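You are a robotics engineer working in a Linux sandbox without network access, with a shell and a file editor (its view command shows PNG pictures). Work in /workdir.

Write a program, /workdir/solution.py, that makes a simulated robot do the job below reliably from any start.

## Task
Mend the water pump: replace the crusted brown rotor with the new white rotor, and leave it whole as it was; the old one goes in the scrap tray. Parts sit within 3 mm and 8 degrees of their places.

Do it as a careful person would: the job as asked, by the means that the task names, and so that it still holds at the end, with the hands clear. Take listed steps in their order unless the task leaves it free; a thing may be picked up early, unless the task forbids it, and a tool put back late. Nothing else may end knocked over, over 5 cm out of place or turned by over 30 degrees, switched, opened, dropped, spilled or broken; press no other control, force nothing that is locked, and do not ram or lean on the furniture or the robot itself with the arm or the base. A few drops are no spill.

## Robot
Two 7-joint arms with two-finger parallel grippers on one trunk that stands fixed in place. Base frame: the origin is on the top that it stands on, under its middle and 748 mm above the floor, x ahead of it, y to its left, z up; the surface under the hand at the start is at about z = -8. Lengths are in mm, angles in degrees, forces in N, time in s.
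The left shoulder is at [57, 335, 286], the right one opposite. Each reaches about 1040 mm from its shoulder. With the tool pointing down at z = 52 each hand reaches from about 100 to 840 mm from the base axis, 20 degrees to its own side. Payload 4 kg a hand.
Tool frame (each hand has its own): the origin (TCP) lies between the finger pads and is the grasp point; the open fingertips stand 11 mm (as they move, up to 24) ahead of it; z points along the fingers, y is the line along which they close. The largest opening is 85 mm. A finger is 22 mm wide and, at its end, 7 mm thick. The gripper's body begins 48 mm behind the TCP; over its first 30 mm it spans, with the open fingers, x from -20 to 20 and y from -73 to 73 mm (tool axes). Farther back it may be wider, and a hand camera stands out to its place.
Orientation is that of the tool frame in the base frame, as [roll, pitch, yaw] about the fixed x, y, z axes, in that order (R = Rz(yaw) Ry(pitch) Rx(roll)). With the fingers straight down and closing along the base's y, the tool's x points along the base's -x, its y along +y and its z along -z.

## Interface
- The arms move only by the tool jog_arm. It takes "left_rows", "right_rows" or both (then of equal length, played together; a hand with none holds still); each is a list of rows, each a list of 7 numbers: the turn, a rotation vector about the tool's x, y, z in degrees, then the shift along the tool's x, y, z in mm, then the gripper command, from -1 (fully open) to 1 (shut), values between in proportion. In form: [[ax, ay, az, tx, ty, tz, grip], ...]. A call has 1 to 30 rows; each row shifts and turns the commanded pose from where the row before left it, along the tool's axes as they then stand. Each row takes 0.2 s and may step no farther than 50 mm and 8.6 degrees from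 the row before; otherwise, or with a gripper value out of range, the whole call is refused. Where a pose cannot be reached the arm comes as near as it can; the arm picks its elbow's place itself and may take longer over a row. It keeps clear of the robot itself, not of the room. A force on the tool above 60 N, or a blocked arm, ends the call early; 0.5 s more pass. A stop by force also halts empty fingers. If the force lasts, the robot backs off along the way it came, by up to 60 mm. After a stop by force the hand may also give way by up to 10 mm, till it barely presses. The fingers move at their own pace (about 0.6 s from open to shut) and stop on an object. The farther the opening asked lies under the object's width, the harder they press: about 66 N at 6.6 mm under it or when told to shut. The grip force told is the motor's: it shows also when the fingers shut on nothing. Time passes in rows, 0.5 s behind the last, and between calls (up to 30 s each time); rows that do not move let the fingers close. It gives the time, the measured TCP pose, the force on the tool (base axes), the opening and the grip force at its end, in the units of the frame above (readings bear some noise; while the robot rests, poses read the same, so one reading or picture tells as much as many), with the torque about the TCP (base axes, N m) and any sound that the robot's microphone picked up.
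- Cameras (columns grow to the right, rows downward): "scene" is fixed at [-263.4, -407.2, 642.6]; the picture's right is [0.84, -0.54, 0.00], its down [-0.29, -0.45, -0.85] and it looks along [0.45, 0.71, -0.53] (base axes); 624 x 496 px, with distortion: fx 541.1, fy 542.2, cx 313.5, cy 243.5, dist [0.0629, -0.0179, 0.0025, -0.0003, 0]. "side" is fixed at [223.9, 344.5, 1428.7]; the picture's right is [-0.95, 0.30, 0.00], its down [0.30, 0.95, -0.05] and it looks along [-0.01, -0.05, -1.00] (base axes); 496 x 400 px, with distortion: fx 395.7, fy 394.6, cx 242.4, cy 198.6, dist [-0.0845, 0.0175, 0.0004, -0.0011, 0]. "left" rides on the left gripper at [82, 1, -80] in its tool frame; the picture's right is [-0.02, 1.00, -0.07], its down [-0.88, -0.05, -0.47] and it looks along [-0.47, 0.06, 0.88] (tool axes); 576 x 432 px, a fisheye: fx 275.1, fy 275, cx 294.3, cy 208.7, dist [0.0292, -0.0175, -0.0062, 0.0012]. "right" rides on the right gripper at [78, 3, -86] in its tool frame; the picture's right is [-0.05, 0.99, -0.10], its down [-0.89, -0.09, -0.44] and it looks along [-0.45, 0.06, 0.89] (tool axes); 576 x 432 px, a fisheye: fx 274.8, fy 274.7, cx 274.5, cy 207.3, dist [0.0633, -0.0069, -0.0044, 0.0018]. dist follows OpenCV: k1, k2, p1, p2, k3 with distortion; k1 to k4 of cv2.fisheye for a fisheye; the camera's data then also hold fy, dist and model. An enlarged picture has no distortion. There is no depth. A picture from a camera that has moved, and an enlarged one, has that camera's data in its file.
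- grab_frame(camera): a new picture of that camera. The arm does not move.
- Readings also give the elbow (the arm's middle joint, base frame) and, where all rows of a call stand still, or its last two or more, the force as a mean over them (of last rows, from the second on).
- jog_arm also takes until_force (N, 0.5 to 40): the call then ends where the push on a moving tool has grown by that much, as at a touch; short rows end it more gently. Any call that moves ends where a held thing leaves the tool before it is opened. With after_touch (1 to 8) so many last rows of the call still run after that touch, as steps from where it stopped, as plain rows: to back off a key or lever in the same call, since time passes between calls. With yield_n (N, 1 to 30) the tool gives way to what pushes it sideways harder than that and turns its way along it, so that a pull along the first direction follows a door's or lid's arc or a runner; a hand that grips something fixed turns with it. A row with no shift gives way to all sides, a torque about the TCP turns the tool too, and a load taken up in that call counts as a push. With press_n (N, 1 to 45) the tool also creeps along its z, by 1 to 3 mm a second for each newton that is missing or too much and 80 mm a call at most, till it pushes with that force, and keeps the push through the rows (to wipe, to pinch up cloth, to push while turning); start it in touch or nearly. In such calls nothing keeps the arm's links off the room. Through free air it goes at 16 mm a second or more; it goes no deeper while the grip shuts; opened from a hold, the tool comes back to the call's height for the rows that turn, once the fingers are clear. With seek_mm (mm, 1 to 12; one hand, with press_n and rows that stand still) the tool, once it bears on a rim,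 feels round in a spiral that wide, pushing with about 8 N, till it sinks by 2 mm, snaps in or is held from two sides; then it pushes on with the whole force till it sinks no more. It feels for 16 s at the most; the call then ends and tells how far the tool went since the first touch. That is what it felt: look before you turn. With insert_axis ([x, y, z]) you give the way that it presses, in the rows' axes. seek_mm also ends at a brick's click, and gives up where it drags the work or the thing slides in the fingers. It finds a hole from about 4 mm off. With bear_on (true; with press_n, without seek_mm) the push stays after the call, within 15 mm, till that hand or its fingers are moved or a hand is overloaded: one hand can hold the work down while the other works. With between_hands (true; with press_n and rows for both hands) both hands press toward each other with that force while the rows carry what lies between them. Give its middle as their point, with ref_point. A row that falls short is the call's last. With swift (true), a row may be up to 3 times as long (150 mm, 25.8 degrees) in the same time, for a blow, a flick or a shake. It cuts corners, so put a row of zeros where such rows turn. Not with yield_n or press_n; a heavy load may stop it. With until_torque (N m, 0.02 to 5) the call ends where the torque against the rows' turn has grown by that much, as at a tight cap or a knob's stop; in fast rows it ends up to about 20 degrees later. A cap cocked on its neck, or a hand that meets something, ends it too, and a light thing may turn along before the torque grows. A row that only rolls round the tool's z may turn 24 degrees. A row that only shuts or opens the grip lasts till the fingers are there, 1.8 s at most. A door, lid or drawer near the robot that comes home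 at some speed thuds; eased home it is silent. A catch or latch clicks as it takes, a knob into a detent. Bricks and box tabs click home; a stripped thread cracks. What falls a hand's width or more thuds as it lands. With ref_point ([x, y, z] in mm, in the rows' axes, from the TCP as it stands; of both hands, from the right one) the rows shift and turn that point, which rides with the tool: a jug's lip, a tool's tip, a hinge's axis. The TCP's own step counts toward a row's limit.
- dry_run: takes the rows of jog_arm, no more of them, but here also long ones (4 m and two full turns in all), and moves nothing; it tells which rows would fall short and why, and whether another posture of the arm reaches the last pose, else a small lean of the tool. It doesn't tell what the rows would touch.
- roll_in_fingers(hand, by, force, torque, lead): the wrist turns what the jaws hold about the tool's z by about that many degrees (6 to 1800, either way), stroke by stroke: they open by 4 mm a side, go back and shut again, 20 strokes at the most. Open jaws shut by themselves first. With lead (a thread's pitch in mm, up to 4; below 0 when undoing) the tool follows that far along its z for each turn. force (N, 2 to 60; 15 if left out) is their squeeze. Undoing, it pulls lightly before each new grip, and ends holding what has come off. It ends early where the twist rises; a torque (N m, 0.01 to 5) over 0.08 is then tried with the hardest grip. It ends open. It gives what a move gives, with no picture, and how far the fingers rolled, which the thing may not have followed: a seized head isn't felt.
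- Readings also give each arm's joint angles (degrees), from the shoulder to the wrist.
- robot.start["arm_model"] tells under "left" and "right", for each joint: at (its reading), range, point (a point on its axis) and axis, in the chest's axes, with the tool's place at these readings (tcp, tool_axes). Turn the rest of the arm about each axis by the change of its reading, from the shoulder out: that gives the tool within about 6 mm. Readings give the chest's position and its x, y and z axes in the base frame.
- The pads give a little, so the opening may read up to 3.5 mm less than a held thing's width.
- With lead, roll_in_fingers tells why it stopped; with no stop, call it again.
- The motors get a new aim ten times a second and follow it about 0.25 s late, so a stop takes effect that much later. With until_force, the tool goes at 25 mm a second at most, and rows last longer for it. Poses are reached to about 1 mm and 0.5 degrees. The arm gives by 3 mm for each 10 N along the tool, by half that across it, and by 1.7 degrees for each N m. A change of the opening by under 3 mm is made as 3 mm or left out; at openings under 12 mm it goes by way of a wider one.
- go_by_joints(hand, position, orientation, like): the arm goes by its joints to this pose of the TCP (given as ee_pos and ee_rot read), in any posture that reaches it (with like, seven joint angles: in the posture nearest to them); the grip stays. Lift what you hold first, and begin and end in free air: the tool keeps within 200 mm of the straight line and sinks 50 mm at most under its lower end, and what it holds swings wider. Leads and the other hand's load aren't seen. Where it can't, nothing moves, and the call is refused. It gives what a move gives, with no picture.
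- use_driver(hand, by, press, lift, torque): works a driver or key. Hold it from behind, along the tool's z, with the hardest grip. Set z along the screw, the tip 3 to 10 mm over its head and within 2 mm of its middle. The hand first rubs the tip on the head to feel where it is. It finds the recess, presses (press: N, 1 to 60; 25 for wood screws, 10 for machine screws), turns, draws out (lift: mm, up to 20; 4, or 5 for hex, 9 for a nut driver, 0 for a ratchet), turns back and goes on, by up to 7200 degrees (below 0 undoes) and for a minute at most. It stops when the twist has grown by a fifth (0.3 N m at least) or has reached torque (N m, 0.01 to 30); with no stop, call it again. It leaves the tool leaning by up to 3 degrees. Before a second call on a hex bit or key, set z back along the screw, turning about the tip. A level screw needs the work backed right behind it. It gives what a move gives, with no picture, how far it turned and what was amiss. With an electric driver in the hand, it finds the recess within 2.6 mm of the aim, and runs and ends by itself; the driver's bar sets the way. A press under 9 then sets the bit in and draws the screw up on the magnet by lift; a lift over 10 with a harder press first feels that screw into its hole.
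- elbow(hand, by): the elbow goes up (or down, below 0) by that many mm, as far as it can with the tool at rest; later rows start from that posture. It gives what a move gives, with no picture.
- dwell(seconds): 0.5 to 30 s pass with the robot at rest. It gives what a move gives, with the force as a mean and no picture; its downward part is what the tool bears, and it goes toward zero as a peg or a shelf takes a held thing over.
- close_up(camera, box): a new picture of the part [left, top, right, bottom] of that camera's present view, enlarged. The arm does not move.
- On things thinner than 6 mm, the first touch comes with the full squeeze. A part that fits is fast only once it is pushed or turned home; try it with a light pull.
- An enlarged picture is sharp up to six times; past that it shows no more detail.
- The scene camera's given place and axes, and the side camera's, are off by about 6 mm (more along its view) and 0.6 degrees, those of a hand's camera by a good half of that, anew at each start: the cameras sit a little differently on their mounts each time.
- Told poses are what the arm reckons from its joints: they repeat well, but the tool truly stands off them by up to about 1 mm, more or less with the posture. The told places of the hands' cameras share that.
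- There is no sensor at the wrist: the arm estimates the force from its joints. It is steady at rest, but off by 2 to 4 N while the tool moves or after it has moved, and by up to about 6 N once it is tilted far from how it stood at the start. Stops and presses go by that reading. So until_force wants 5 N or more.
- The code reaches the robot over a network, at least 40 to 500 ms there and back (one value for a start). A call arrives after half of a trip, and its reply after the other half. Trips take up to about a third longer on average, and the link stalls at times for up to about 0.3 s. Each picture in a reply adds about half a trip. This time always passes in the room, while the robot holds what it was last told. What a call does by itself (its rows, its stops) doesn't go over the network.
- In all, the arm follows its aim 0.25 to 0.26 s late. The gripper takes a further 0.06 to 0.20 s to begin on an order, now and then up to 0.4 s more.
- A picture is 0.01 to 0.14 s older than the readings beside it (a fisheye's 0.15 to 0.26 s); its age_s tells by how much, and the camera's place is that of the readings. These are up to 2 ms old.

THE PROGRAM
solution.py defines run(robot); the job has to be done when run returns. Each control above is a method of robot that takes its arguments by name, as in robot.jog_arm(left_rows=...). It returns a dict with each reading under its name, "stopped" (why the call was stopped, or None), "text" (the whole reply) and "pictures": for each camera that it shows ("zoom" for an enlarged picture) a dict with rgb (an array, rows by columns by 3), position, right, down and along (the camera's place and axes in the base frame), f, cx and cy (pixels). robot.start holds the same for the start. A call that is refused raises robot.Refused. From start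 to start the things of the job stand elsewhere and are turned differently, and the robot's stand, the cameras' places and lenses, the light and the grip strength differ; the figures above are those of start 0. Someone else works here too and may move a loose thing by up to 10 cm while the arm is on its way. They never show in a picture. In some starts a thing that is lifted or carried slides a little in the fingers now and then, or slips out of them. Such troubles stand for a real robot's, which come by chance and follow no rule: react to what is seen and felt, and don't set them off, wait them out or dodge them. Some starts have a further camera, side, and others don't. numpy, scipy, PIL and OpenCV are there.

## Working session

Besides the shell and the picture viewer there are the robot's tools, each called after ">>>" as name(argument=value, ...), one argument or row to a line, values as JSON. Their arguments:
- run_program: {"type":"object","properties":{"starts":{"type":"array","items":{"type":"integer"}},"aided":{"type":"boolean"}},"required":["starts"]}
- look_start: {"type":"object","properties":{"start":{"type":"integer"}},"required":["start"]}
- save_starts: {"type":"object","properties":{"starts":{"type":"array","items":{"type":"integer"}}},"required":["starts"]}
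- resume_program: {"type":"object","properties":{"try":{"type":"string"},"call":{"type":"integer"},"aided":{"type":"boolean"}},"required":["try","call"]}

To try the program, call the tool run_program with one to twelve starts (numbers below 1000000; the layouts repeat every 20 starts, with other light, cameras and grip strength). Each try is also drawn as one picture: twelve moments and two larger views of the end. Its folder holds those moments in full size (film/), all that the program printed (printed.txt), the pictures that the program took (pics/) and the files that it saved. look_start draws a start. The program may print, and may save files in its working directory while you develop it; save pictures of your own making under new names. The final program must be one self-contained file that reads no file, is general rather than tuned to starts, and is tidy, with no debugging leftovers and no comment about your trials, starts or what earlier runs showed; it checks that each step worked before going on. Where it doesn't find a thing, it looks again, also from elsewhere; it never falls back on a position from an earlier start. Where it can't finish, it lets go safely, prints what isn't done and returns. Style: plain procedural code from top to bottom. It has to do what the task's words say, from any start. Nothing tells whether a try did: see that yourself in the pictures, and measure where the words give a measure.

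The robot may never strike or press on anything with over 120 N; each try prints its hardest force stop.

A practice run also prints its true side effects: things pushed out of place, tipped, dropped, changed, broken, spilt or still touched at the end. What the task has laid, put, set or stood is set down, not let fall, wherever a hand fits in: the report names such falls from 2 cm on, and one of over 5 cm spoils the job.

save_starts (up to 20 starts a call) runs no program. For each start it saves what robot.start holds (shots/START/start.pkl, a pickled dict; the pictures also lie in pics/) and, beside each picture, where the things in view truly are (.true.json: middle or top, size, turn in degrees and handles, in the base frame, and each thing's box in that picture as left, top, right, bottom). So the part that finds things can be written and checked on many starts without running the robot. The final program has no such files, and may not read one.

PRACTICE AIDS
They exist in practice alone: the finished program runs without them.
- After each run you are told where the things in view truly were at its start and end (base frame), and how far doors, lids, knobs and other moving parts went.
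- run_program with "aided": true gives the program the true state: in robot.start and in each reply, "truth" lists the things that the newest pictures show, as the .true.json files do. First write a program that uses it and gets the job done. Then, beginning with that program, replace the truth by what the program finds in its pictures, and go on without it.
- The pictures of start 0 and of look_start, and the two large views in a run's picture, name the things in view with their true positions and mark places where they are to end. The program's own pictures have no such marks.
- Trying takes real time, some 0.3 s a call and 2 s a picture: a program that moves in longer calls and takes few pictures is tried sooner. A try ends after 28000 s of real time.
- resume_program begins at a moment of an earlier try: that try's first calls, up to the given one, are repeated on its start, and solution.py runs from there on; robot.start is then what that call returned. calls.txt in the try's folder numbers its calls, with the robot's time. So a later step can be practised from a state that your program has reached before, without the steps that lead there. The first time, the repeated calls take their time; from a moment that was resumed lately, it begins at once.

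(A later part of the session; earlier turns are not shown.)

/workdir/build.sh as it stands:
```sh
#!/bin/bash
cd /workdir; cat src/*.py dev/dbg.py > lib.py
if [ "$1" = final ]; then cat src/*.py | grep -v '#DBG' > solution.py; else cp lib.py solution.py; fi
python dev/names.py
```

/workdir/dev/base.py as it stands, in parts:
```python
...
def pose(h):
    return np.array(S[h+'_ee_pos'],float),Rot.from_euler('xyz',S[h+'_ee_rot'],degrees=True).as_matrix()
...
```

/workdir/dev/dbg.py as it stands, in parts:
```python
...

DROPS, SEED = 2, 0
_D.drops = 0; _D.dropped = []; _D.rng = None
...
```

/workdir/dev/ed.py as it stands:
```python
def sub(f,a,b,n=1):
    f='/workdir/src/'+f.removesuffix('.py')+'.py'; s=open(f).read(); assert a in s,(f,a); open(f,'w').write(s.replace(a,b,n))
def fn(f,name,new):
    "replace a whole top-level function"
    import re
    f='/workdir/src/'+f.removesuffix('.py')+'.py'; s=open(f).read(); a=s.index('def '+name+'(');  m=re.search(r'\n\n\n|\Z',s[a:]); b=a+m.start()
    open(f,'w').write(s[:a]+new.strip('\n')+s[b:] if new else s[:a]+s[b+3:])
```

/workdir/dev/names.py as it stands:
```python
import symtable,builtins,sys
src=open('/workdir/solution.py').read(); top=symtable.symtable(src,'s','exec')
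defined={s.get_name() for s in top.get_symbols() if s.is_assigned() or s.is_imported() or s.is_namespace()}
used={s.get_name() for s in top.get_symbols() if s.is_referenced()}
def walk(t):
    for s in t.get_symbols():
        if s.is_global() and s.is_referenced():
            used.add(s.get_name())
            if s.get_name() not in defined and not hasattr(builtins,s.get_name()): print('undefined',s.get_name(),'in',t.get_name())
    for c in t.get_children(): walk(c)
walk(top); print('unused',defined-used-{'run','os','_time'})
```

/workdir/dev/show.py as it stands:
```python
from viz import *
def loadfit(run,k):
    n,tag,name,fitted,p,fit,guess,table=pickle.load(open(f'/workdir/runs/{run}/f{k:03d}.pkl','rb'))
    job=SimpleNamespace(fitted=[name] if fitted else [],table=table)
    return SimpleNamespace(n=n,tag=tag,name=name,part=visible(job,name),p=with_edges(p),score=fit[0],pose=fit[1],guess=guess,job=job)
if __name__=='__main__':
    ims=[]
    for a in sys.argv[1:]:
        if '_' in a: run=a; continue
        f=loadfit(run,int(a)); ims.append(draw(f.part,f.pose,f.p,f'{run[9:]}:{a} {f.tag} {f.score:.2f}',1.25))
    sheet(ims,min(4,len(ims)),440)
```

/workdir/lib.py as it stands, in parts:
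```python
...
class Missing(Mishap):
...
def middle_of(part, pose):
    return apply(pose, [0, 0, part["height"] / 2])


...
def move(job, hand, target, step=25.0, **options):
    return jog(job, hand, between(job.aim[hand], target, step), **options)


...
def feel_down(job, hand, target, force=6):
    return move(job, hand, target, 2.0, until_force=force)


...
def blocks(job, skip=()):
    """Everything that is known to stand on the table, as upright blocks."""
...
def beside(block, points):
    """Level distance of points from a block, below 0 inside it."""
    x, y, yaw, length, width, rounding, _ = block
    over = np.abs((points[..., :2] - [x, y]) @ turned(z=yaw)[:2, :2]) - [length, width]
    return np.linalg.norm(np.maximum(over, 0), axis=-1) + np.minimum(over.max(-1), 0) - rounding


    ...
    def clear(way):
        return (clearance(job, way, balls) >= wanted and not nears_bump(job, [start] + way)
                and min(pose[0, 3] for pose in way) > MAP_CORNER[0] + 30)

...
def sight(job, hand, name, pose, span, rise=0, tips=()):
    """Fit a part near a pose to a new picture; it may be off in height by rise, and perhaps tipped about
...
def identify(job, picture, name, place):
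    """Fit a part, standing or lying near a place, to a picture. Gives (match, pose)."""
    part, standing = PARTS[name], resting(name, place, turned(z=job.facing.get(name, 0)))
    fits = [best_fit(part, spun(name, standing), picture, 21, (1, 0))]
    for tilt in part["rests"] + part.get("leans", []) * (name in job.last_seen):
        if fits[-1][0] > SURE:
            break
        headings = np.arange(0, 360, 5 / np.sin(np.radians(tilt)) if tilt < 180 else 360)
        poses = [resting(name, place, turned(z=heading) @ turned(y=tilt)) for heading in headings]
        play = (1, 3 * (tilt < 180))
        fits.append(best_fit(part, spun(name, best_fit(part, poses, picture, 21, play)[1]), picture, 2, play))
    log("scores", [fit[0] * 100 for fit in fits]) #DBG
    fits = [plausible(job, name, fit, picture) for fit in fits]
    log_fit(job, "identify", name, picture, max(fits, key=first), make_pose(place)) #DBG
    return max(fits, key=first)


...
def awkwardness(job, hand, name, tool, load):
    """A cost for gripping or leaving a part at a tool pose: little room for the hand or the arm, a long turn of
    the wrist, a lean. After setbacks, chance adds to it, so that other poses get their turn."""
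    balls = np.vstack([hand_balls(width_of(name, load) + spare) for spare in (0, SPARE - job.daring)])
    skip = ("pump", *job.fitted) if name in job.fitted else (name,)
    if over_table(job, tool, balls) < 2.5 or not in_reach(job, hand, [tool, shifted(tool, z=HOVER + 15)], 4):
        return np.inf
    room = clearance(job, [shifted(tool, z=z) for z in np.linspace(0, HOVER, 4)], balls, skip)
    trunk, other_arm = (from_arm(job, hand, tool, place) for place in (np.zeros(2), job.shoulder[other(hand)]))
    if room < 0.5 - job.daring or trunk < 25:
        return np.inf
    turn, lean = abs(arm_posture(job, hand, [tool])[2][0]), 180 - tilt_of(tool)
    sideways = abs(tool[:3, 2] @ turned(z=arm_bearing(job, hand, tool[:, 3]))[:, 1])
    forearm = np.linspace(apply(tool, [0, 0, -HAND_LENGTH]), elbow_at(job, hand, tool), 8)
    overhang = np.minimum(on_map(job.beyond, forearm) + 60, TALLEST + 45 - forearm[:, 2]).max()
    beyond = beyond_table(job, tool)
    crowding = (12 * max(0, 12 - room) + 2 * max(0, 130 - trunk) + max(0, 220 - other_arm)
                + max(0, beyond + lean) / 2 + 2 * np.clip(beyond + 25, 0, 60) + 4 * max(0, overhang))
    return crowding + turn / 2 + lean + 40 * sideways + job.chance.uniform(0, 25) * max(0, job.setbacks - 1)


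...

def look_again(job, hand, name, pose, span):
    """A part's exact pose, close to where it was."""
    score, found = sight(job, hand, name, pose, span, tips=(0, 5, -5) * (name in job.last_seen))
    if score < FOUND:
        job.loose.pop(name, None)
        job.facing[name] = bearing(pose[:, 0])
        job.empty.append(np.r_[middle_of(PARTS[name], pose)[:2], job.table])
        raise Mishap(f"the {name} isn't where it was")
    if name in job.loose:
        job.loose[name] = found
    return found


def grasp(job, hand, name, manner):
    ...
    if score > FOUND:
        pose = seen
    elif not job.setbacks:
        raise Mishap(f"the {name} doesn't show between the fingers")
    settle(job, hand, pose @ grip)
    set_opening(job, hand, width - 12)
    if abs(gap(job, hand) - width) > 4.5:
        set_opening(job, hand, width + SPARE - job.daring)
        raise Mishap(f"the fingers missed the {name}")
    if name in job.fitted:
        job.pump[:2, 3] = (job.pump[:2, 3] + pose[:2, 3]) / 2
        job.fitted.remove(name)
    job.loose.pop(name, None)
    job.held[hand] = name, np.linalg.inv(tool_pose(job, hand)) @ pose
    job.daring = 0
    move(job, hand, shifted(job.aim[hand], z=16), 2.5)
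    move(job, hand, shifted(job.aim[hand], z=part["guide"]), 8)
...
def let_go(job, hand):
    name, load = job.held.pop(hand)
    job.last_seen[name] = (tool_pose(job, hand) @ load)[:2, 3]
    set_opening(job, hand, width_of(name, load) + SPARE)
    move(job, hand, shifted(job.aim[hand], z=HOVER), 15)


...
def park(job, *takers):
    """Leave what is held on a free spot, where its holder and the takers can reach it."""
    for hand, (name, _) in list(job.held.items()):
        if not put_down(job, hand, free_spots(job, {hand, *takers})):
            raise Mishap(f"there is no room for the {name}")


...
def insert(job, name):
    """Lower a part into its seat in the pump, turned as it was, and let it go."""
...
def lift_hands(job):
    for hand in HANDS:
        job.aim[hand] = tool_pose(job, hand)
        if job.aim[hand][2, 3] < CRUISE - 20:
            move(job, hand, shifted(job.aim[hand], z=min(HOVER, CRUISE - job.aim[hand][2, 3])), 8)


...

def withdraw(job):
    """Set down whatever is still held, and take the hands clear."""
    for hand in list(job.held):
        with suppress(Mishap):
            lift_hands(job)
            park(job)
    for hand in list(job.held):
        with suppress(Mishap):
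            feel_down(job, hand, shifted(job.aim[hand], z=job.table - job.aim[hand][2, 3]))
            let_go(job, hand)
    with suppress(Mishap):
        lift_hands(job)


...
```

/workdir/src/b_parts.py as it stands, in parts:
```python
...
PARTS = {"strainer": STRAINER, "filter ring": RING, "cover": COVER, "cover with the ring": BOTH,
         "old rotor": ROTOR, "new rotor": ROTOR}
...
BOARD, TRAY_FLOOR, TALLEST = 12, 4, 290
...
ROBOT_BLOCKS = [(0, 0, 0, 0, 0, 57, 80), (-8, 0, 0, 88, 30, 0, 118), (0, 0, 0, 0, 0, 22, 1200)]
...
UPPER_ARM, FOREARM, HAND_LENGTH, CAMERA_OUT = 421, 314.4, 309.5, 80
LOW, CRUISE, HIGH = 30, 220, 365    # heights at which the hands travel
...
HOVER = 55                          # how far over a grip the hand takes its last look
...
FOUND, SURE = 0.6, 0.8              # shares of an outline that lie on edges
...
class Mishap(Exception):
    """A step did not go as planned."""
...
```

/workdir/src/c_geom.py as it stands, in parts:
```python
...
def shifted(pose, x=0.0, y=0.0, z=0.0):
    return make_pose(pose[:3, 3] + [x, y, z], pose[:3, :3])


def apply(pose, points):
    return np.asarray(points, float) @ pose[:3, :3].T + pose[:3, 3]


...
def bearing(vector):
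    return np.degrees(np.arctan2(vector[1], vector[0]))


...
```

```bash
cd /workdir && ./L 035_start254 200 300 170 | grep -v -E "scores|spots|STEP" | head -90
```

```text
200   . go_ r t492 0 <38.6 -100.7 219.9 y104 t179.9> g65.9 q3=-4 q7=9 e3 
202   . jog r t497 16 <15.7 142.6 107.8 y104 t179.9> g65.9 q3=1 q7=10 e2 
203   . jog r t498 1 <15.4 142.5 107.9 y104 t179.8> g42.8 q3=2 q7=9 e2 
204 fit61 sight new rotor 0.91 <16.4 143.2 -5.9 y-16 t0.0> d [1.3 0.2 0.0]
205   . jog r t501 2 <16.5 143.1 107.7 y104 t179.8> g42.8 q3=2 q7=10 e2 
206   . jog r t504 12 <16.3 143.1 51.8 y104 t179.8> g42.8 q3=1 q7=9 e3 
207   . jog r t505 1 <16.5 143.3 52.4 y104 t179.8> g42.8 q3=1 q7=9 e3 
208 fit62 sight new rotor 0.92 <16.9 143.2 -5.9 y-16 t0.0> d [0.4 -0.0 0.0]
209   . jog r t508 1 <16.6 143.2 52.2 y104 t179.6> g24.9 q3=1 q7=10 e4 
210   . jog r t510 7 <16.3 142.9 68.8 y104 t179.6> g24.9 q3=1 q7=10 e4 
211   . jog r t512 5 <16.6 143.5 101.5 y104 t179.6> g24.9 q3=0 q7=9 e5 
212   . go_ l t516 0 <276.1 409.2 220.0 y25 t179.8> g12.3 q3=7 q7=-5 e9 
214   . jog r t518 4 <87.5 93.0 131.6 y81 t179.4> g29.6 q3=7 q7=1 e12  heard: thud
215   . jog r t520 1 <87.1 93.1 131.2 y82 t179.6> g12.3 q3=7 q7=1 e12 
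215 DEV DROP new rotor <87.1 93.1 131.2 y82 t179.6>
215 MISHAP the new rotor left the fingers
216   . jog r t522 7 <87.0 92.1 187.0 y82 t179.6> g12.3 q3=7 q7=-1 e9 
218   . jog r t526 11 <74.6 -101.3 221.1 y86 t179.8> g12.3 q3=0 q7=-0 e5 
219   . go_ r t531 0 <286.4 -290.3 219.7 y10 t179.8> g12.3 q3=0 q7=0 e5 
220   . go_ l t536 0 <115.4 106.9 219.6 y-83 t179.9> g12.3 q3=1 q7=8 e6 
222   . jog l t539 7 <129.0 50.7 303.4 y-83 t180.0> g12.3 q3=-0 q7=8 e5 
224 fit63 identify new rotor 0.77 <100.8 107.8 3.7 y-22 t80.3> d [-15.9 -2.9 10.3]
226   . jog l t552 17 <119.5 62.7 117.9 y-14 t179.9> g12.3 q3=-1 q7=-64 e7 
227 fit64 inspect new rotor 0.77 <101.2 109.5 3.4 y-22 t80.3> d [0.4 1.6 -0.2]
227 fit65 leaning new rotor 0.78 <102.3 108.4 3.5 y-19 t79.5> d [1.5 0.6 -0.1]
229   . jog l t560 7 <110.0 105.9 220.9 y-14 t179.9> g12.3 q3=-2 q7=-63 e4 
230   . go_ l t568 0 <138.6 546.4 220.1 y134 t179.8> g12.3 q3=4 q7=-64 e7 
231   . go_ r t572 0 <94.1 -101.8 219.9 y50 t179.9> g12.3 q3=-4 q7=-31 e3 
233   . jog r t576 13 <131.6 131.0 82.6 y37 t163.8> g12.3 q3=2 q7=-30 e0 
234   . jog r t577 1 <131.5 130.8 82.7 y37 t163.8> g43.5 q3=2 q7=-30 e1 
235 fit66 sight new rotor 0.91 <100.4 109.3 3.4 y-23 t80.3> d [-0.8 -0.2 0.0]
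236   . jog r t580 2 <129.3 132.5 82.7 y37 t164.1> g43.5 q3=2 q7=-31 e0 
237   . jog r t583 12 <129.3 133.0 27.6 y37 t163.7> g43.5 q3=1 q7=-30 e1 
238   . jog r t584 1 <129.4 133.0 27.7 y37 t163.8> g43.5 q3=1 q7=-30 e1 
239 fit67 sight new rotor 0.87 <101.2 109.0 3.4 y-23 t80.3> d [0.7 -0.3 0.0]
239 fit68 tipped new rotor 0.90 <100.8 108.7 3.7 y-25 t81.1> d [0.4 -0.6 0.3]
240   . jog r t587 2 <130.1 131.9 27.8 y37 t163.8> g43.5 q3=1 q7=-30 e2 
241   . jog r t588 1 <130.1 131.9 27.8 y37 t163.8> g27.6 q3=1 q7=-30 e2 
242   . jog r t591 7 <130.2 132.0 44.1 y37 t163.8> g27.6 q3=2 q7=-30 e2 
243   . jog r t592 5 <130.4 132.0 76.2 y37 t163.8> g27.6 q3=2 q7=-31 e2 
245   . jog r t596 6 <164.2 103.6 106.3 y17 t177.8> g27.6 q3=14 q7=-53 e33 
246   . jog r t598 6 <203.6 70.5 106.2 y-8 t156.0> g27.6 q3=38 q7=-91 e109 
247   . go_ r t600 0 <203.8 70.4 107.0 y-7 t156.1> g27.6 q3=10 q7=-115 e21 
248   . jog r t602 5 <237.3 41.7 106.1 y-28 t137.8> g27.6 q3=20 q7=-135 e61 
249   . go_ r t604 0 <237.2 42.2 106.7 y-28 t137.9> g27.6 q3=23 q7=-133 e70 
250   . jog r t605 5 <257.1 25.1 72.0 y-40 t126.7> g27.6 q3=21 q7=-142 e73 
251 fit69 sight new rotor 0.86 <264.6 18.7 28.9 y-56 t10.8> d [0.0 0.1 -0.0]
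251 fit70 tipped new rotor 0.91 <264.1 18.9 28.8 y-56 t11.6> d [-0.5 0.2 -0.1]
252   . jog r t608 1 <257.0 25.2 67.5 y-40 t126.7> g27.6 q3=21 q7=-142 e73 
253   . jog r t610 5 <256.9 25.5 44.3 y-40 t126.7> g27.6 q3=21 q7=-144 e75 
254   . jog r t612 9 <257.1 25.0 38.2 y-40 t126.7> g27.6 q3=21 q7=-144 e75 UF
255   . jog r t613 1 <257.1 24.9 38.1 y-40 t126.7> g43.1 q3=21 q7=-144 e75 
256   . jog r t615 4 <257.3 25.1 93.1 y-40 t126.8> g43.1 q3=22 q7=-141 e73 
256 go_by_joints refused
258   . jog r t618 6 <281.5 -34.6 219.8 y-47 t135.7> g43.1 q3=25 q7=-132 e60 
259   . go_ r t619 0 <281.5 -34.0 219.6 y-47 t135.5> g43.1 q3=25 q7=-132 e60 
260   . jog r t621 6 <352.1 -212.2 220.6 y-66 t162.5> g43.1 q3=34 q7=-108 e32 
261   . jog r t623 6 <399.8 -330.1 220.2 y-80 t180.0> g43.1 q3=42 q7=-69 e46 
262   . go_ l t630 0 <186.8 138.8 219.7 y-56 t179.8> g12.3 q3=-5 q7=0 e2 
264   . jog l t633 11 <267.0 15.4 107.5 y-56 t179.7> g12.3 q3=-2 q7=-1 e10 
265   . jog l t634 1 <267.0 15.4 107.3 y-56 t179.7> g43.5 q3=-2 q7=-1 e10 
266 fit71 sight new rotor 0.89 <264.0 18.4 -6.6 y-55 t0.0> d [-4.0 2.4 0.0]
266 fit72 tipped new rotor 0.90 <264.4 17.7 -5.8 y-55 t0.4> d [-3.6 1.7 0.9]
268   . jog l t638 4 <263.6 17.9 107.2 y-56 t179.7> g43.5 q3=-2 q7=-2 e10 
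269 fit73 sight new rotor 0.87 <263.9 18.7 -6.6 y-55 t0.0> d [-0.1 0.3 0.0]
269 fit74 tipped new rotor 0.90 <264.3 18.0 -5.6 y-56 t0.4> d [0.3 -0.4 1.0]
270   . jog l t643 12 <263.2 17.9 51.7 y-56 t179.7> g43.5 q3=-2 q7=-2 e11 
271   . jog l t644 1 <263.3 17.7 52.1 y-56 t179.7> g43.5 q3=-2 q7=-2 e10 
272 fit75 sight new rotor 0.89 <263.6 19.0 -6.6 y-56 t0.0> d [-0.2 0.4 -0.0]
272 fit76 tipped new rotor 0.95 <264.3 18.3 -5.9 y-56 t0.6> d [0.5 -0.4 0.7]
273   . jog l t646 2 <263.8 19.1 52.1 y-56 t179.7> g43.5 q3=-2 q7=-2 e11 
274   . jog l t648 1 <263.8 18.8 52.3 y-56 t179.7> g24.9 q3=-1 q7=-2 e9 
275   . jog l t650 7 <263.6 19.3 67.4 y-56 t179.7> g24.9 q3=-1 q7=-2 e10 
276   . jog l t652 5 <264.0 18.7 100.9 y-56 t179.7> g24.9 q3=-2 q7=-2 e9 
277   . go_ r t655 0 <399.9 -330.0 220.0 y-80 t179.8> g43.1 q3=2 q7=-79 e3 
279   . jog r t658 10 <319.6 -548.0 218.9 y-109 t179.8> g43.1 q3=21 q7=-63 e17 
281   . jog l t662 10 <240.5 -169.8 150.9 y-51 t179.6> g24.9 q3=-0 q7=-19 e7 
282 fit77 sight new rotor 0.81 <240.5 -169.4 92.0 y-50 t0.1> d [0.1 0.0 -0.0]
282 fit78 tipped new rotor 0.89 <241.3 -169.4 92.5 y-51 t1.0> d [1.0 0.1 0.5]
283   . jog l t665 2 <240.5 -168.4 138.9 y-51 t179.6> g24.9 q3=-0 q7=-19 e6 
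284   . jog l t666 2 <240.3 -169.3 140.5 y-51 t179.8> g24.9 q3=-0 q7=-19 e7 
285   . jog l t667 2 <240.8 -169.5 138.6 y-51 t179.6> g24.9 q3=-0 q7=-19 e7 
286   . jog l t668 2 <240.8 -169.7 139.8 y-51 t179.6> g24.9 q3=-0 q7=-19 e6 
287   . jog l t674 21 <240.7 -170.0 102.1 y-51 t179.6> g24.9 q3=-0 q7=-19 e8 
287 high [0.2 -0.7 -0.2]
288   . jog l t675 1 <240.6 -169.8 102.0 y-51 t179.6> g43.5 q3=-0 q7=-19 e7 
289   . jog l t677 4 <239.5 -169.8 154.7 y-51 t179.6> g43.5 q3=-1 q7=-20 e8 
290   . jog l t679 1 <239.9 -169.9 154.3 y-51 t179.6> g0.0 q3=-1 q7=-19 e8 
292   . jog l t681 4 <240.0 -168.7 125.4 y-51 t179.7> g0.0 q3=-1 q7=-20 e8 
293   . jog l t683 10 <240.3 -169.6 115.6 y-51 t179.7> g0.0 q3=-1 q7=-20 e8 UF
```

```bash
cd /workdir && grep -n -E "^ *(23[0-9]) " runs/035_start276/calls.txt | cut -c1-200; cat > solution.py <<'EOF'
import numpy as np
from scipy.spatial.transform import Rotation as R
def run(robot):
    r=robot.start
    def show(t,r): print(t,r["right_ee_pos"],r["right_elbow"],r["right_joint angles"],r["stopped"])
    show("start",r)
    def mv(d,n=4):
        nonlocal r
        M=R.from_euler("xyz",r["right_ee_rot"],degrees=True).as_matrix()
        r=robot.jog_arm(right_rows=[[0,0,0,*(M.T@np.array(d,float)/n).tolist(),0.0]]*n); show(d,r)
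    mv([0,0,55],7)
    mv([-25,-12,55],7)
    mv([-25,-12,0],4)
    mv([0,0,55],7)
    try: r=robot.elbow(hand="right",by=60); show("elbow",r)
    except robot.Refused as e: print(e)
    mv([0,0,55],7)
EOF
```

```text
230:230 412.4 s jog_arm
231:231 414.2 s jog_arm
232:232 416.4 s jog_arm
233:233 417.6 s jog_arm
234:234 419.0 s jog_arm
235:235 420.0 s jog_arm
236:236 420.9 s jog_arm
237:237 421.9 s jog_arm
238:238 422.8 s jog_arm
239:239 423.8 s jog_arm
```

>>> resume_program(
  try="035_start276",
  call=238,
)

```text
start 276: the program ran to its end; ended at 431 s after 6 calls; force stops 0; side effects: none; picture: runs/036_start276/film.png
truly, at the start (base frame, mm): new white rotor middle [296.0, 255.0, 21.0], turned -148.0 degrees; filter ring middle [194.0, 90.0, 105.0], turned -89.0 degrees; chamber cover middle [194.0, 90.0, 93.0], turned -89.0 degrees; strainer middle [194.0, 90.0, 95.0], turned -89.0 degrees; pump scrap top [102.0, -174.0, 1.0], turned -104.0 degrees; pump leaflet middle [538.0, 127.0, 120.0], turned -89.0 degrees; rotor rest middle [212.0, 428.0, 5.0], turned -74.0 degrees
truly, at the end (base frame, mm): new white rotor middle [64.0, 126.0, 21.0], turned 119.0 degrees; filter ring middle [247.0, -66.0, 27.0], turned -102.0 degrees; chamber cover middle [247.0, -66.0, 15.0], turned -102.0 degrees; strainer middle [326.0, 156.0, 21.0], turned -102.0 degrees; crusted brown rotor middle [101.0, -171.0, 25.0], turned -140.0 degrees; pump scrap top [102.0, -174.0, 1.0], turned -104.0 degrees; rotor rest middle [212.0, 428.0, 5.0], turned -74.0 degrees; scrap tray middle [102.0, -174.0, 11.0], turned -104.0 degrees
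start [47.8, 131.7, 136.0] [-14.0, 55.1, 439.8] [101.8, 69.0, -33.1, 64.3, 59.9, 117.4, -159.3] None
[0, 0, 55] [47.8, 131.5, 140.7] [-14.0, 53.1, 443.1] [101.9, 68.5, -33.0, 64.4, 59.8, 117.7, -159.0] None
[-25, -12, 55] [47.8, 131.5, 140.6] [-14.0, 53.1, 443.1] [101.9, 68.6, -33.0, 64.4, 59.8, 117.7, -159.0] None
[-25, -12, 0] [47.7, 131.5, 140.6] [-14.0, 53.1, 443.1] [101.9, 68.6, -33.0, 64.4, 59.8, 117.7, -159.0] None
[0, 0, 55] [47.7, 131.6, 140.6] [-14.0, 53.1, 443.1] [101.9, 68.6, -33.0, 64.4, 59.8, 117.7, -159.0] None
elbow [47.8, 131.5, 140.6] [-14.0, 53.1, 443.1] [101.9, 68.6, -33.0, 64.4, 59.8, 117.7, -159.0] None
[0, 0, 55] [47.8, 131.5, 140.6] [-14.0, 53.1, 443.1] [101.9, 68.6, -33.0, 64.4, 59.8, 117.7, -159.0] None
```

```bash
cd /workdir && ./build.sh && cd dev && python show.py 035_start264 27 58 60 131 133 135
```

```text
unused set()
```

View /workdir/pics/m.png

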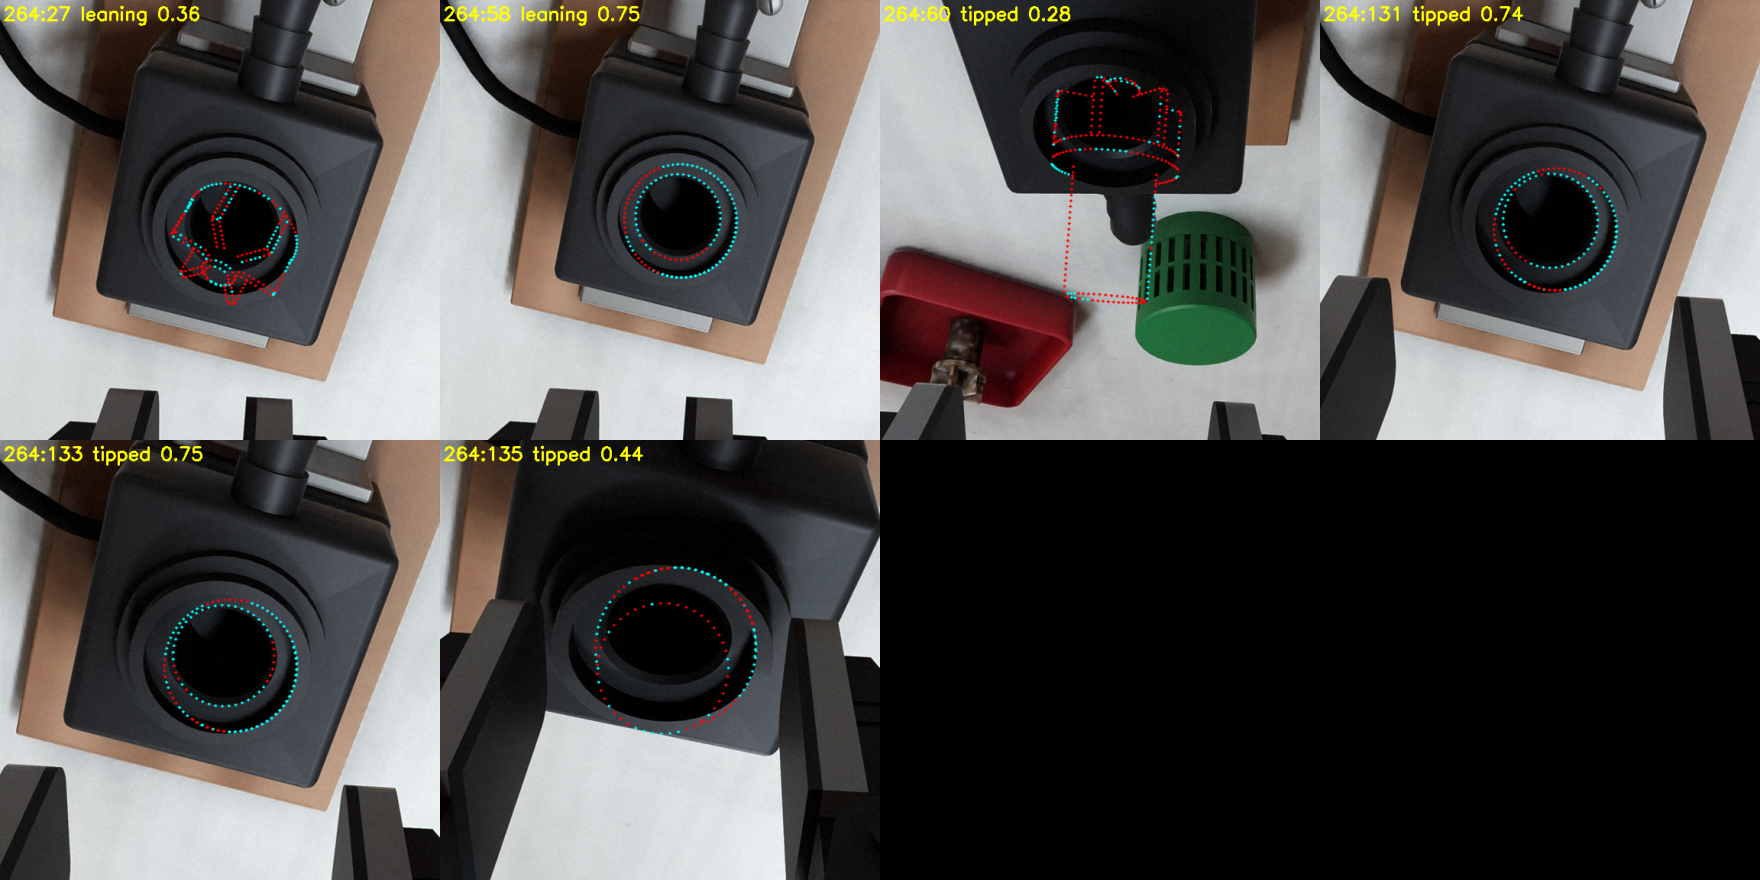

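View /workdir/runs/036_start276/film.png

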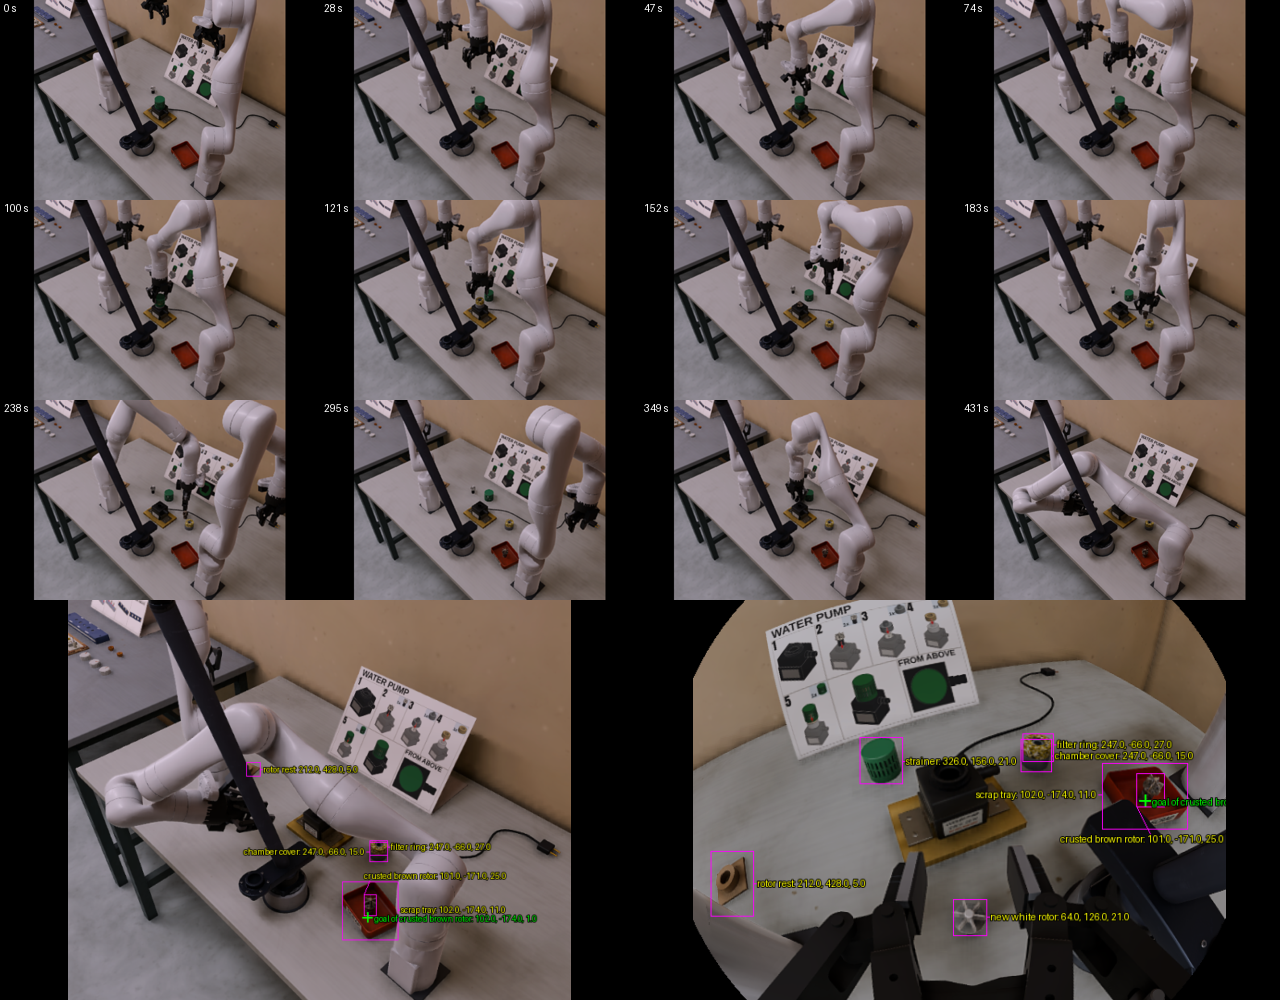

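```bash
cd /workdir && cat runs/036_start276/calls.txt | tail -8; grep -c "near the robot" runs/*/log.txt | grep -v ':0'; grep -h -E "UF" runs/03[2-5]*/log.txt | awk '{t=$11; gsub(/[t>]/,"",t); if (t+0<140) print}' | cut -c1-110 | head -70
```

```text
237 422.0 s jog_arm
238 424.2 s jog_arm
239 425.4 s jog_arm
240 426.4 s jog_arm
241 427.4 s jog_arm
242 428.4 s jog_arm
243 429.5 s elbow
244 430.5 s jog_arm
runs/017_start74/log.txt:2
runs/035_start276/log.txt:24
259   . jog r t420 9 <407.5 -238.5 40.8 y-40 t126.9> F [-1.7 -2.6 -1.0] g28.1 q3=30 q7=-0 e105 UF
229   . jog r t375 9 <59.5 170.3 43.5 y-160 t126.2> F [0.9 -1.4 1.3] g27.5 q3=-40 q7=126 e126 UF
356   . jog l t619 9 <69.4 -183.7 23.1 y160 t130.4> F [1.1 0.0 0.6] g51.1 q3=-45 q7=121 e139 UF
925   . jog r t1975 9 <81.3 131.8 39.1 y-159 t127.2> F [0.6 1.0 -5.6] g27.5 q3=-31 q7=134 e109 UF
272   . jog r t498 9 <69.2 118.5 32.8 y-179 t115.1> F [3.2 -3.2 3.4] g28.1 q3=-26 q7=143 e110 UF
215   . jog r t358 9 <62.5 151.2 34.3 y-160 t115.6> F [1.2 1.1 -2.3] g27.1 q3=-26 q7=137 e84 UF
254   . jog r t612 9 <257.1 25.0 38.2 y-40 t126.7> F [-0.1 -0.3 1.5] g27.6 q3=21 q7=-144 e75 UF
339   . jog r t764 9 <72.6 136.6 35.1 y-161 t115.5> F [2.1 1.7 -5.5] g27.5 q3=-34 q7=133 e111 UF
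281   . jog r t556 9 <43.4 151.8 36.2 y-160 t115.2> F [-2.0 2.4 2.3] g27.3 q3=-40 q7=129 e128 UF
170   . jog l t332 9 <191.4 -198.4 44.9 y103 t127.7> F [1.0 3.5 -0.5] g27.9 q3=19 q7=-18 e75 UF
256   . jog r t503 9 <350.8 -207.6 39.2 y-99 t125.1> F [0.1 3.9 0.2] g27.3 q3=24 q7=19 e105 UF
351   . jog l t725 9 <30.1 -147.3 42.4 y140 t126.4> F [2.0 -2.7 3.0] g27.6 q3=-29 q7=138 e83 UF
318   . jog r t826 9 <293.6 -53.4 44.2 y-60 t139.4> F [-1.7 1.5 -0.6] g27.6 q3=24 q7=-139 e85 UF
232   . jog r t416 9 <47.6 131.7 37.4 y-19 t115.7> F [-0.8 -0.4 2.6] g27.6 q3=-29 q7=-162 e99 UF
```

```bash
cd /workdir && cat > /tmp/e.py <<'EOF'
import sys; sys.path.insert(0,'/workdir/dev')
from ed import *
sub('h_find','''    for tilt in part["rests"] + part.get("leans", []) * (name in job.last_seen):
''','''    may_lean = name in job.last_seen and beside(blocks(job)[len(ROBOT_BLOCKS) + 5], place) > 0
    for tilt in part["rests"] + (part.get("leans", []) if may_lean else []):
''')
sub('h_find','beside(blocks(job)[len(ROBOT_BLOCKS) + 5], place) > 0','place[2] < job.table + 2 * BOARD')
sub('i_task','''    if room < 0.5 - job.daring or trunk < 25:
''','''    wrist = apply(tool, [0, 0, -HAND_LENGTH])
    if room < 0.5 - job.daring or trunk < 25 or wrist[0] < -120:
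''')
sub('i_task','np.linspace(apply(tool, [0, 0, -HAND_LENGTH]), elbow_at','np.linspace(wrist, elbow_at')
sub('i_task','max(0, 220 - other_arm)\n','max(0, 220 - other_arm) + max(0, -wrist[0])\n')
fn('i_task','look_again','''
def forget(job, name, pose):
    """Note that a part isn't at a pose after all, so that it is searched for."""
    job.loose.pop(name, None)
    job.facing[name] = bearing(pose[:, 0])
    job.empty.append(np.r_[middle_of(PARTS[name], pose)[:2], job.table])


def look_again(job, hand, name, pose, span):
    """A part's exact pose, close to where it was."""
    score, found = sight(job, hand, name, pose, span, tips=(0, 5, -5) * (name in job.last_seen))
    if score < FOUND:
        forget(job, name, pose)
        raise Mishap(f"the {name} isn't where it was")
    if name in job.loose:
        job.loose[name] = found
    return found
''')
sub('i_task','''        raise Mishap(f"the fingers missed''','''        forget(job, name, pose)
        raise Mishap(f"the fingers missed''')
sub('i_task','''            move(job, hand, shifted(job.aim[hand], z=min(HOVER, CRUISE - job.aim[hand][2, 3])), 8)''',
'''            with suppress(Mishap):
                move(job, hand, shifted(job.aim[hand], z=min(HOVER, CRUISE - job.aim[hand][2, 3])), 8)''')
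fn('i_task','withdraw','''
def withdraw(job):
    """Set down whatever is still held, and take the hands clear."""
    lift_hands(job)
    with suppress(Mishap):
        park(job)
    for hand in list(job.held):
        with suppress(Mishap):
            feel_down(job, hand, shifted(job.aim[hand], z=job.table - job.aim[hand][2, 3]))
            let_go(job, hand)
    lift_hands(job)
''')
EOF
python /tmp/e.py && sed -i 's/^DROPS, SEED = 2, 0/DROPS, SEED = 0, 0/' dev/dbg.py && ./build.sh && awk 'length>120' src/*.py | grep -v DBG; ./L 035_start268 116 130 170;  ./L 035_start255 212 222 200; grep -E "MISHAP|DROP" runs/035_start271/log.txt
```

```text
unused set()
117   . jog r t172 17 <148.9 251.7 102.7 y15 t174.0> g43.2 q3=5 q7=-58 e7 
118 fit23 sight new rotor 0.76 <147.5 251.0 -2.2 y31 t0.0> d [0.4 -1.0 0.0]
118 fit24 tipped new rotor 0.77 <147.7 251.0 -2.3 y31 t0.4> d [0.6 -1.0 -0.1]
119   . jog r t174 2 <150.0 251.6 105.1 y16 t174.0> g43.2 q3=5 q7=-57 e7 
120   . jog r t177 12 <150.1 251.7 48.8 y16 t174.0> g43.2 q3=4 q7=-57 e7 
121   . jog r t178 1 <150.2 251.8 49.1 y16 t174.0> g43.2 q3=4 q7=-57 e7 
122 fit25 sight new rotor 0.34 <147.6 250.8 -2.2 y31 t0.0> d [0.0 -0.2 0.0]
122 fit26 tipped new rotor 0.34 <147.4 250.7 -2.3 y31 t0.0> d [-0.1 -0.3 -0.1]
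122 MISHAP the new rotor doesn't show between the fingers
122 STEP close_pump
123   . jog r t180 7 <150.3 252.7 104.4 y16 t174.1> g43.2 q3=4 q7=-58 e6 
125   . jog r t183 6 <147.5 251.8 104.9 y1 t179.9> g43.2 q3=11 q7=-74 e24 
126 fit27 sight new rotor 0.85 <147.5 251.0 -2.2 y31 t0.0> d [-0.1 -0.1 0.0]
126 fit28 tipped new rotor 0.86 <147.4 251.0 -1.9 y31 t0.3> d [-0.2 -0.1 0.3]
127   . jog r t187 12 <147.1 251.0 49.2 y1 t179.9> g43.2 q3=10 q7=-74 e24 
128   . jog r t188 1 <147.2 251.1 49.5 y1 t179.9> g43.2 q3=10 q7=-74 e24 
129 fit29 sight new rotor 0.52 <147.3 250.8 -2.2 y30 t0.0> d [-0.2 -0.1 0.0]
129 fit30 tipped new rotor 0.54 <147.4 250.9 -2.1 y30 t0.2> d [-0.1 -0.0 0.1]
130   . jog r t190 1 <147.2 251.1 49.4 y1 t179.9> g27.5 q3=10 q7=-74 e24 

212   .dry left hand would fall short: row 7 (row 7: the arm would meet the robot's body; short by 6.0 mm and 4.0 degrees; no clear posture reaches the last pose from here; it does with the tool turne
212 no way left <158.1 -306.4 82.7 y-105 t156.0>
213   .dry left hand would fall short: row 24 (row 24: the arm would meet the robot's body; short by 2.0 mm and 7.0 degrees; no clear posture reaches the last pose from here; it does with the tool tur
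213 no way left <158.1 -306.4 82.7 y75 t156.0>
214   .dry left hand would fall short: row 25 (row 25: the arm would meet the robot's body; short by 1.0 mm and 4.0 degrees; another posture of the arm reaches the last pose)
215   .dry left hand would fall short: row 25 (row 25: the arm would meet the robot's body; short by 6.0 mm and 1.0 degrees; another posture of the arm reaches the last pose)
217   . jog l t570 14 <258.5 -291.7 98.3 y3 t161.9> g85.3 q3=6 q7=-62 e6 
218   . jog l t574 13 <161.2 -301.5 80.7 y74 t147.3> g85.3 q3=1 q7=-92 e3 
219   . jog l t574 2 <161.1 -301.6 80.7 y74 t147.3> g85.3 q3=1 q7=-92 e3 
219 MISHAP a pose was out of reach
219 STEP scrap_old_rotor
220   . jog l t576 7 <161.3 -301.5 135.5 y74 t147.2> g85.3 q3=8 q7=-102 e19 
221   .dry left hand would fall short: row 3, 4, 5 (row 3: the arm would meet the other arm; short by 13.0 mm and 0.0 degrees; another posture of the arm reaches the last pose)
222   .dry left hand would fall short: row 3, 4, 5 (row 3: the arm would meet the other arm; short by 13.0 mm and 0.0 degrees; another posture of the arm reaches the last pose)

115 DEV DROP old rotor <132.1 60.7 91.6 y-100 t179.9>
115 MISHAP the old rotor left the fingers
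169 DEV DROP old rotor <226.8 -557.4 139.9 y-55 t171.2>
169 MISHAP the old rotor left the fingers
279 MISHAP the new rotor left the fingers
371 MISHAP the new rotor left the fingers
```

```bash
cd /workdir && ./L 035_start271 268 280 200 | grep -v -E "scores|spots"; echo; ./L 035_start271 330 372 200 | grep -v -E "scores|spots"; grep -E "tray \[" runs/035_start271/log.txt
```

```text
268   . jog l t489 1 <234.8 -76.4 112.4 y-144 t179.9> g43.5 q3=-30 q7=56 e92 
269 fit63 sight new rotor 0.90 <234.4 -76.2 -2.0 y-24 t0.0> d [-0.1 -0.0 0.0]
270   . jog l t493 12 <234.2 -76.1 57.4 y-144 t179.9> g43.5 q3=-27 q7=53 e92 
271   . jog l t494 1 <234.2 -76.2 57.5 y-144 t179.9> g43.5 q3=-27 q7=53 e91 
272 fit64 sight new rotor 0.93 <234.4 -76.4 -2.0 y-24 t0.0> d [0.0 -0.2 0.0]
273   . jog l t495 2 <234.3 -76.1 56.3 y-144 t179.9> g43.5 q3=-27 q7=53 e91 
274   . jog l t497 1 <235.0 -76.7 56.3 y-144 t179.8> g24.9 q3=-26 q7=52 e90 
275   . jog l t499 7 <235.0 -76.5 72.8 y-144 t179.8> g24.9 q3=-28 q7=53 e91 
276   . jog l t500 5 <234.5 -76.3 105.8 y-144 t179.8> g24.9 q3=-30 q7=55 e91 
277   . go_ l t502 0 <234.5 -76.3 105.8 y-144 t179.8> g24.9 q3=-2 q7=76 e12 
279   . jog l t504 13 <235.7 -98.4 155.9 y-137 t179.8> g12.3 q3=-1 q7=68 e9 stopped in row 4 (left hand): the held thing left the tool
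279 MISHAP the new rotor left the fingers
279 STEP close_pump
280   . jog l t506 7 <235.9 -98.6 211.8 y-137 t179.9> g12.3 q3=-2 q7=68 e11 


330   . go_ l t690 0 <379.0 221.3 83.9 y-20 t179.8> g36.3 q3=-0 q7=1 e6 
332   . jog l t691 6 <405.0 211.2 85.4 y-20 t163.5> g36.3 q3=0 q7=1 e5 
333   . jog l t692 1 <405.0 211.2 85.3 y-20 t163.5> g43.2 q3=0 q7=1 e5 
334 fit93 sight new rotor 0.90 <370.7 225.1 6.9 y32 t81.0> d [1.0 1.0 -0.0]
335   . jog l t694 2 <405.3 211.9 85.6 y-21 t163.4> g43.2 q3=-0 q7=2 e6 
336   . jog l t697 12 <405.4 212.1 30.2 y-21 t163.4> g43.2 q3=-0 q7=2 e7 
337   . jog l t698 1 <405.4 212.0 30.6 y-21 t163.4> g43.2 q3=-0 q7=2 e7 
338 fit94 sight new rotor 0.90 <370.4 224.6 6.9 y32 t81.0> d [-0.3 -0.5 0.0]
339   . jog l t700 1 <405.5 212.0 30.6 y-21 t163.4> g27.6 q3=-0 q7=2 e7 
340   . jog l t702 7 <405.5 211.9 46.8 y-21 t163.4> g27.6 q3=-0 q7=2 e7 
341   . jog l t704 5 <405.0 211.8 79.2 y-21 t163.5> g27.6 q3=-0 q7=2 e8 
341 no way left <0.4 -137.9 73.2 y-1 t115.6>
341 no way left <38.4 -163.9 73.2 y-1 t115.6>
341 no way left <45.5 -123.9 73.2 y19 t115.6>
341 no way left <1.5 -143.9 73.2 y19 t115.6>
341 no way left <42.8 -159.1 77.0 y-21 t126.6>
341 no way left <39.5 -169.9 73.2 y19 t115.6>
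341 no way left <3.9 -137.9 77.0 y-1 t126.6>
341 no way left <74.4 -191.9 73.2 y-1 t115.6>
341 no way left <115.5 -207.9 73.2 y-21 t115.6>
343   . jog l t710 13 <272.2 85.2 109.8 y-91 t171.7> g27.6 q3=-27 q7=38 e61 
344   . go_ l t712 0 <272.8 84.8 110.1 y-91 t172.1> g27.6 q3=-7 q7=55 e19 
345   . jog l t715 13 <139.5 -41.9 110.2 y-162 t146.6> g27.6 q3=-43 q7=109 e145 
346   . go_ l t717 0 <139.2 -41.5 109.7 y-162 t147.1> g27.6 q3=-22 q7=127 e73 
347   . jog l t720 12 <28.8 -147.0 76.7 y140 t126.5> g27.6 q3=-29 q7=137 e84 
348 fit95 sight new rotor 0.91 <21.1 -141.0 33.6 y153 t10.9> d [-0.4 -0.3 -0.0]
349   . jog l t722 1 <29.9 -147.0 71.1 y140 t126.4> g27.6 q3=-29 q7=137 e84 
350   . jog l t723 5 <30.1 -146.8 48.7 y140 t126.5> g27.6 q3=-29 q7=138 e84 
351   . jog l t725 9 <30.1 -147.3 42.4 y140 t126.4> g27.6 q3=-29 q7=138 e83 UF
352   . jog l t726 1 <30.1 -147.3 42.3 y140 t126.4> g43.2 q3=-29 q7=138 e83 
353   . jog l t728 4 <29.8 -147.0 97.7 y140 t126.5> g43.2 q3=-30 q7=135 e87 
354   . go_ l t729 0 <30.4 -147.4 97.6 y140 t126.5> g43.2 q3=-22 q7=140 e63 
356   . jog l t731 7 <72.1 -145.3 110.6 y173 t139.7> g43.2 q3=-17 q7=130 e61 
357   . go_ l t732 0 <72.7 -145.0 111.0 y173 t139.8> g43.2 q3=-22 q7=127 e77 
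358   . jog l t734 7 <106.0 -141.9 111.2 y-148 t155.4> g43.2 q3=-13 q7=101 e43 
359   . jog l t736 7 <50.1 -139.3 111.4 y-110 t171.2> g43.2 q3=17 q7=39 e40 
360   . jog l t738 6 <17.7 -137.9 111.1 y-88 t179.8> g43.2 q3=28 q7=11 e73 
361 fit96 sight new rotor 0.90 <23.1 -140.9 -2.3 y150 t0.0> d [5.1 -2.9 0.0]
362   . go_ l t741 0 <18.5 -137.8 111.3 y-88 t179.8> g43.2 q3=-1 q7=-8 e9 
364   . jog l t742 4 <22.2 -141.1 111.1 y-90 t179.6> g43.2 q3=-2 q7=-5 e11 
365 fit97 sight new rotor 0.89 <22.8 -141.1 -2.3 y150 t0.0> d [-0.3 -0.1 0.0]
365 fit98 tipped new rotor 0.89 <22.8 -141.3 -2.1 y150 t0.3> d [-0.3 -0.4 0.3]
366   . jog l t747 12 <22.6 -141.1 55.7 y-90 t179.6> g43.2 q3=-2 q7=-6 e12 
367   . jog l t748 1 <22.6 -141.2 56.2 y-90 t179.6> g43.2 q3=-2 q7=-6 e13 
368 fit99 sight new rotor 0.92 <22.9 -141.0 -2.3 y150 t0.0> d [0.1 0.1 0.0]
369   . jog l t750 1 <22.6 -141.2 56.1 y-90 t179.6> g24.9 q3=-2 q7=-6 e13 
370   . jog l t752 7 <22.4 -141.6 72.6 y-90 t179.6> g24.9 q3=-2 q7=-6 e13 
371   . jog l t753 5 <23.3 -141.2 105.1 y-90 t179.6> g13.2 q3=-2 q7=-6 e13 stopped in row 5 (left hand): the held thing left the tool
371 MISHAP the new rotor left the fingers
371 STEP close_pump
372   . jog l t755 7 <23.2 -141.4 160.7 y-90 t179.6> g13.2 q3=-3 q7=-6 e14 

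50 tray [283.1 -564.9 72.2 52.2 44.5]
100 tray [282.4 -565.8 71.6 51.5 44.0]
129 tray [282.6 -566.2 71.6 51.9 44.3]
188 tray [281.7 -562.9 71.6 51.5 44.3]
216 tray [282.1 -562.7 71.6 51.9 44.0]
238 tray [281.7 -563.4 72.3 51.8 44.3]
265 tray [280.4 -563.0 72.5 52.4 44.2]
498 tray [280.6 -562.7 72.3 52.3 44.1]
```

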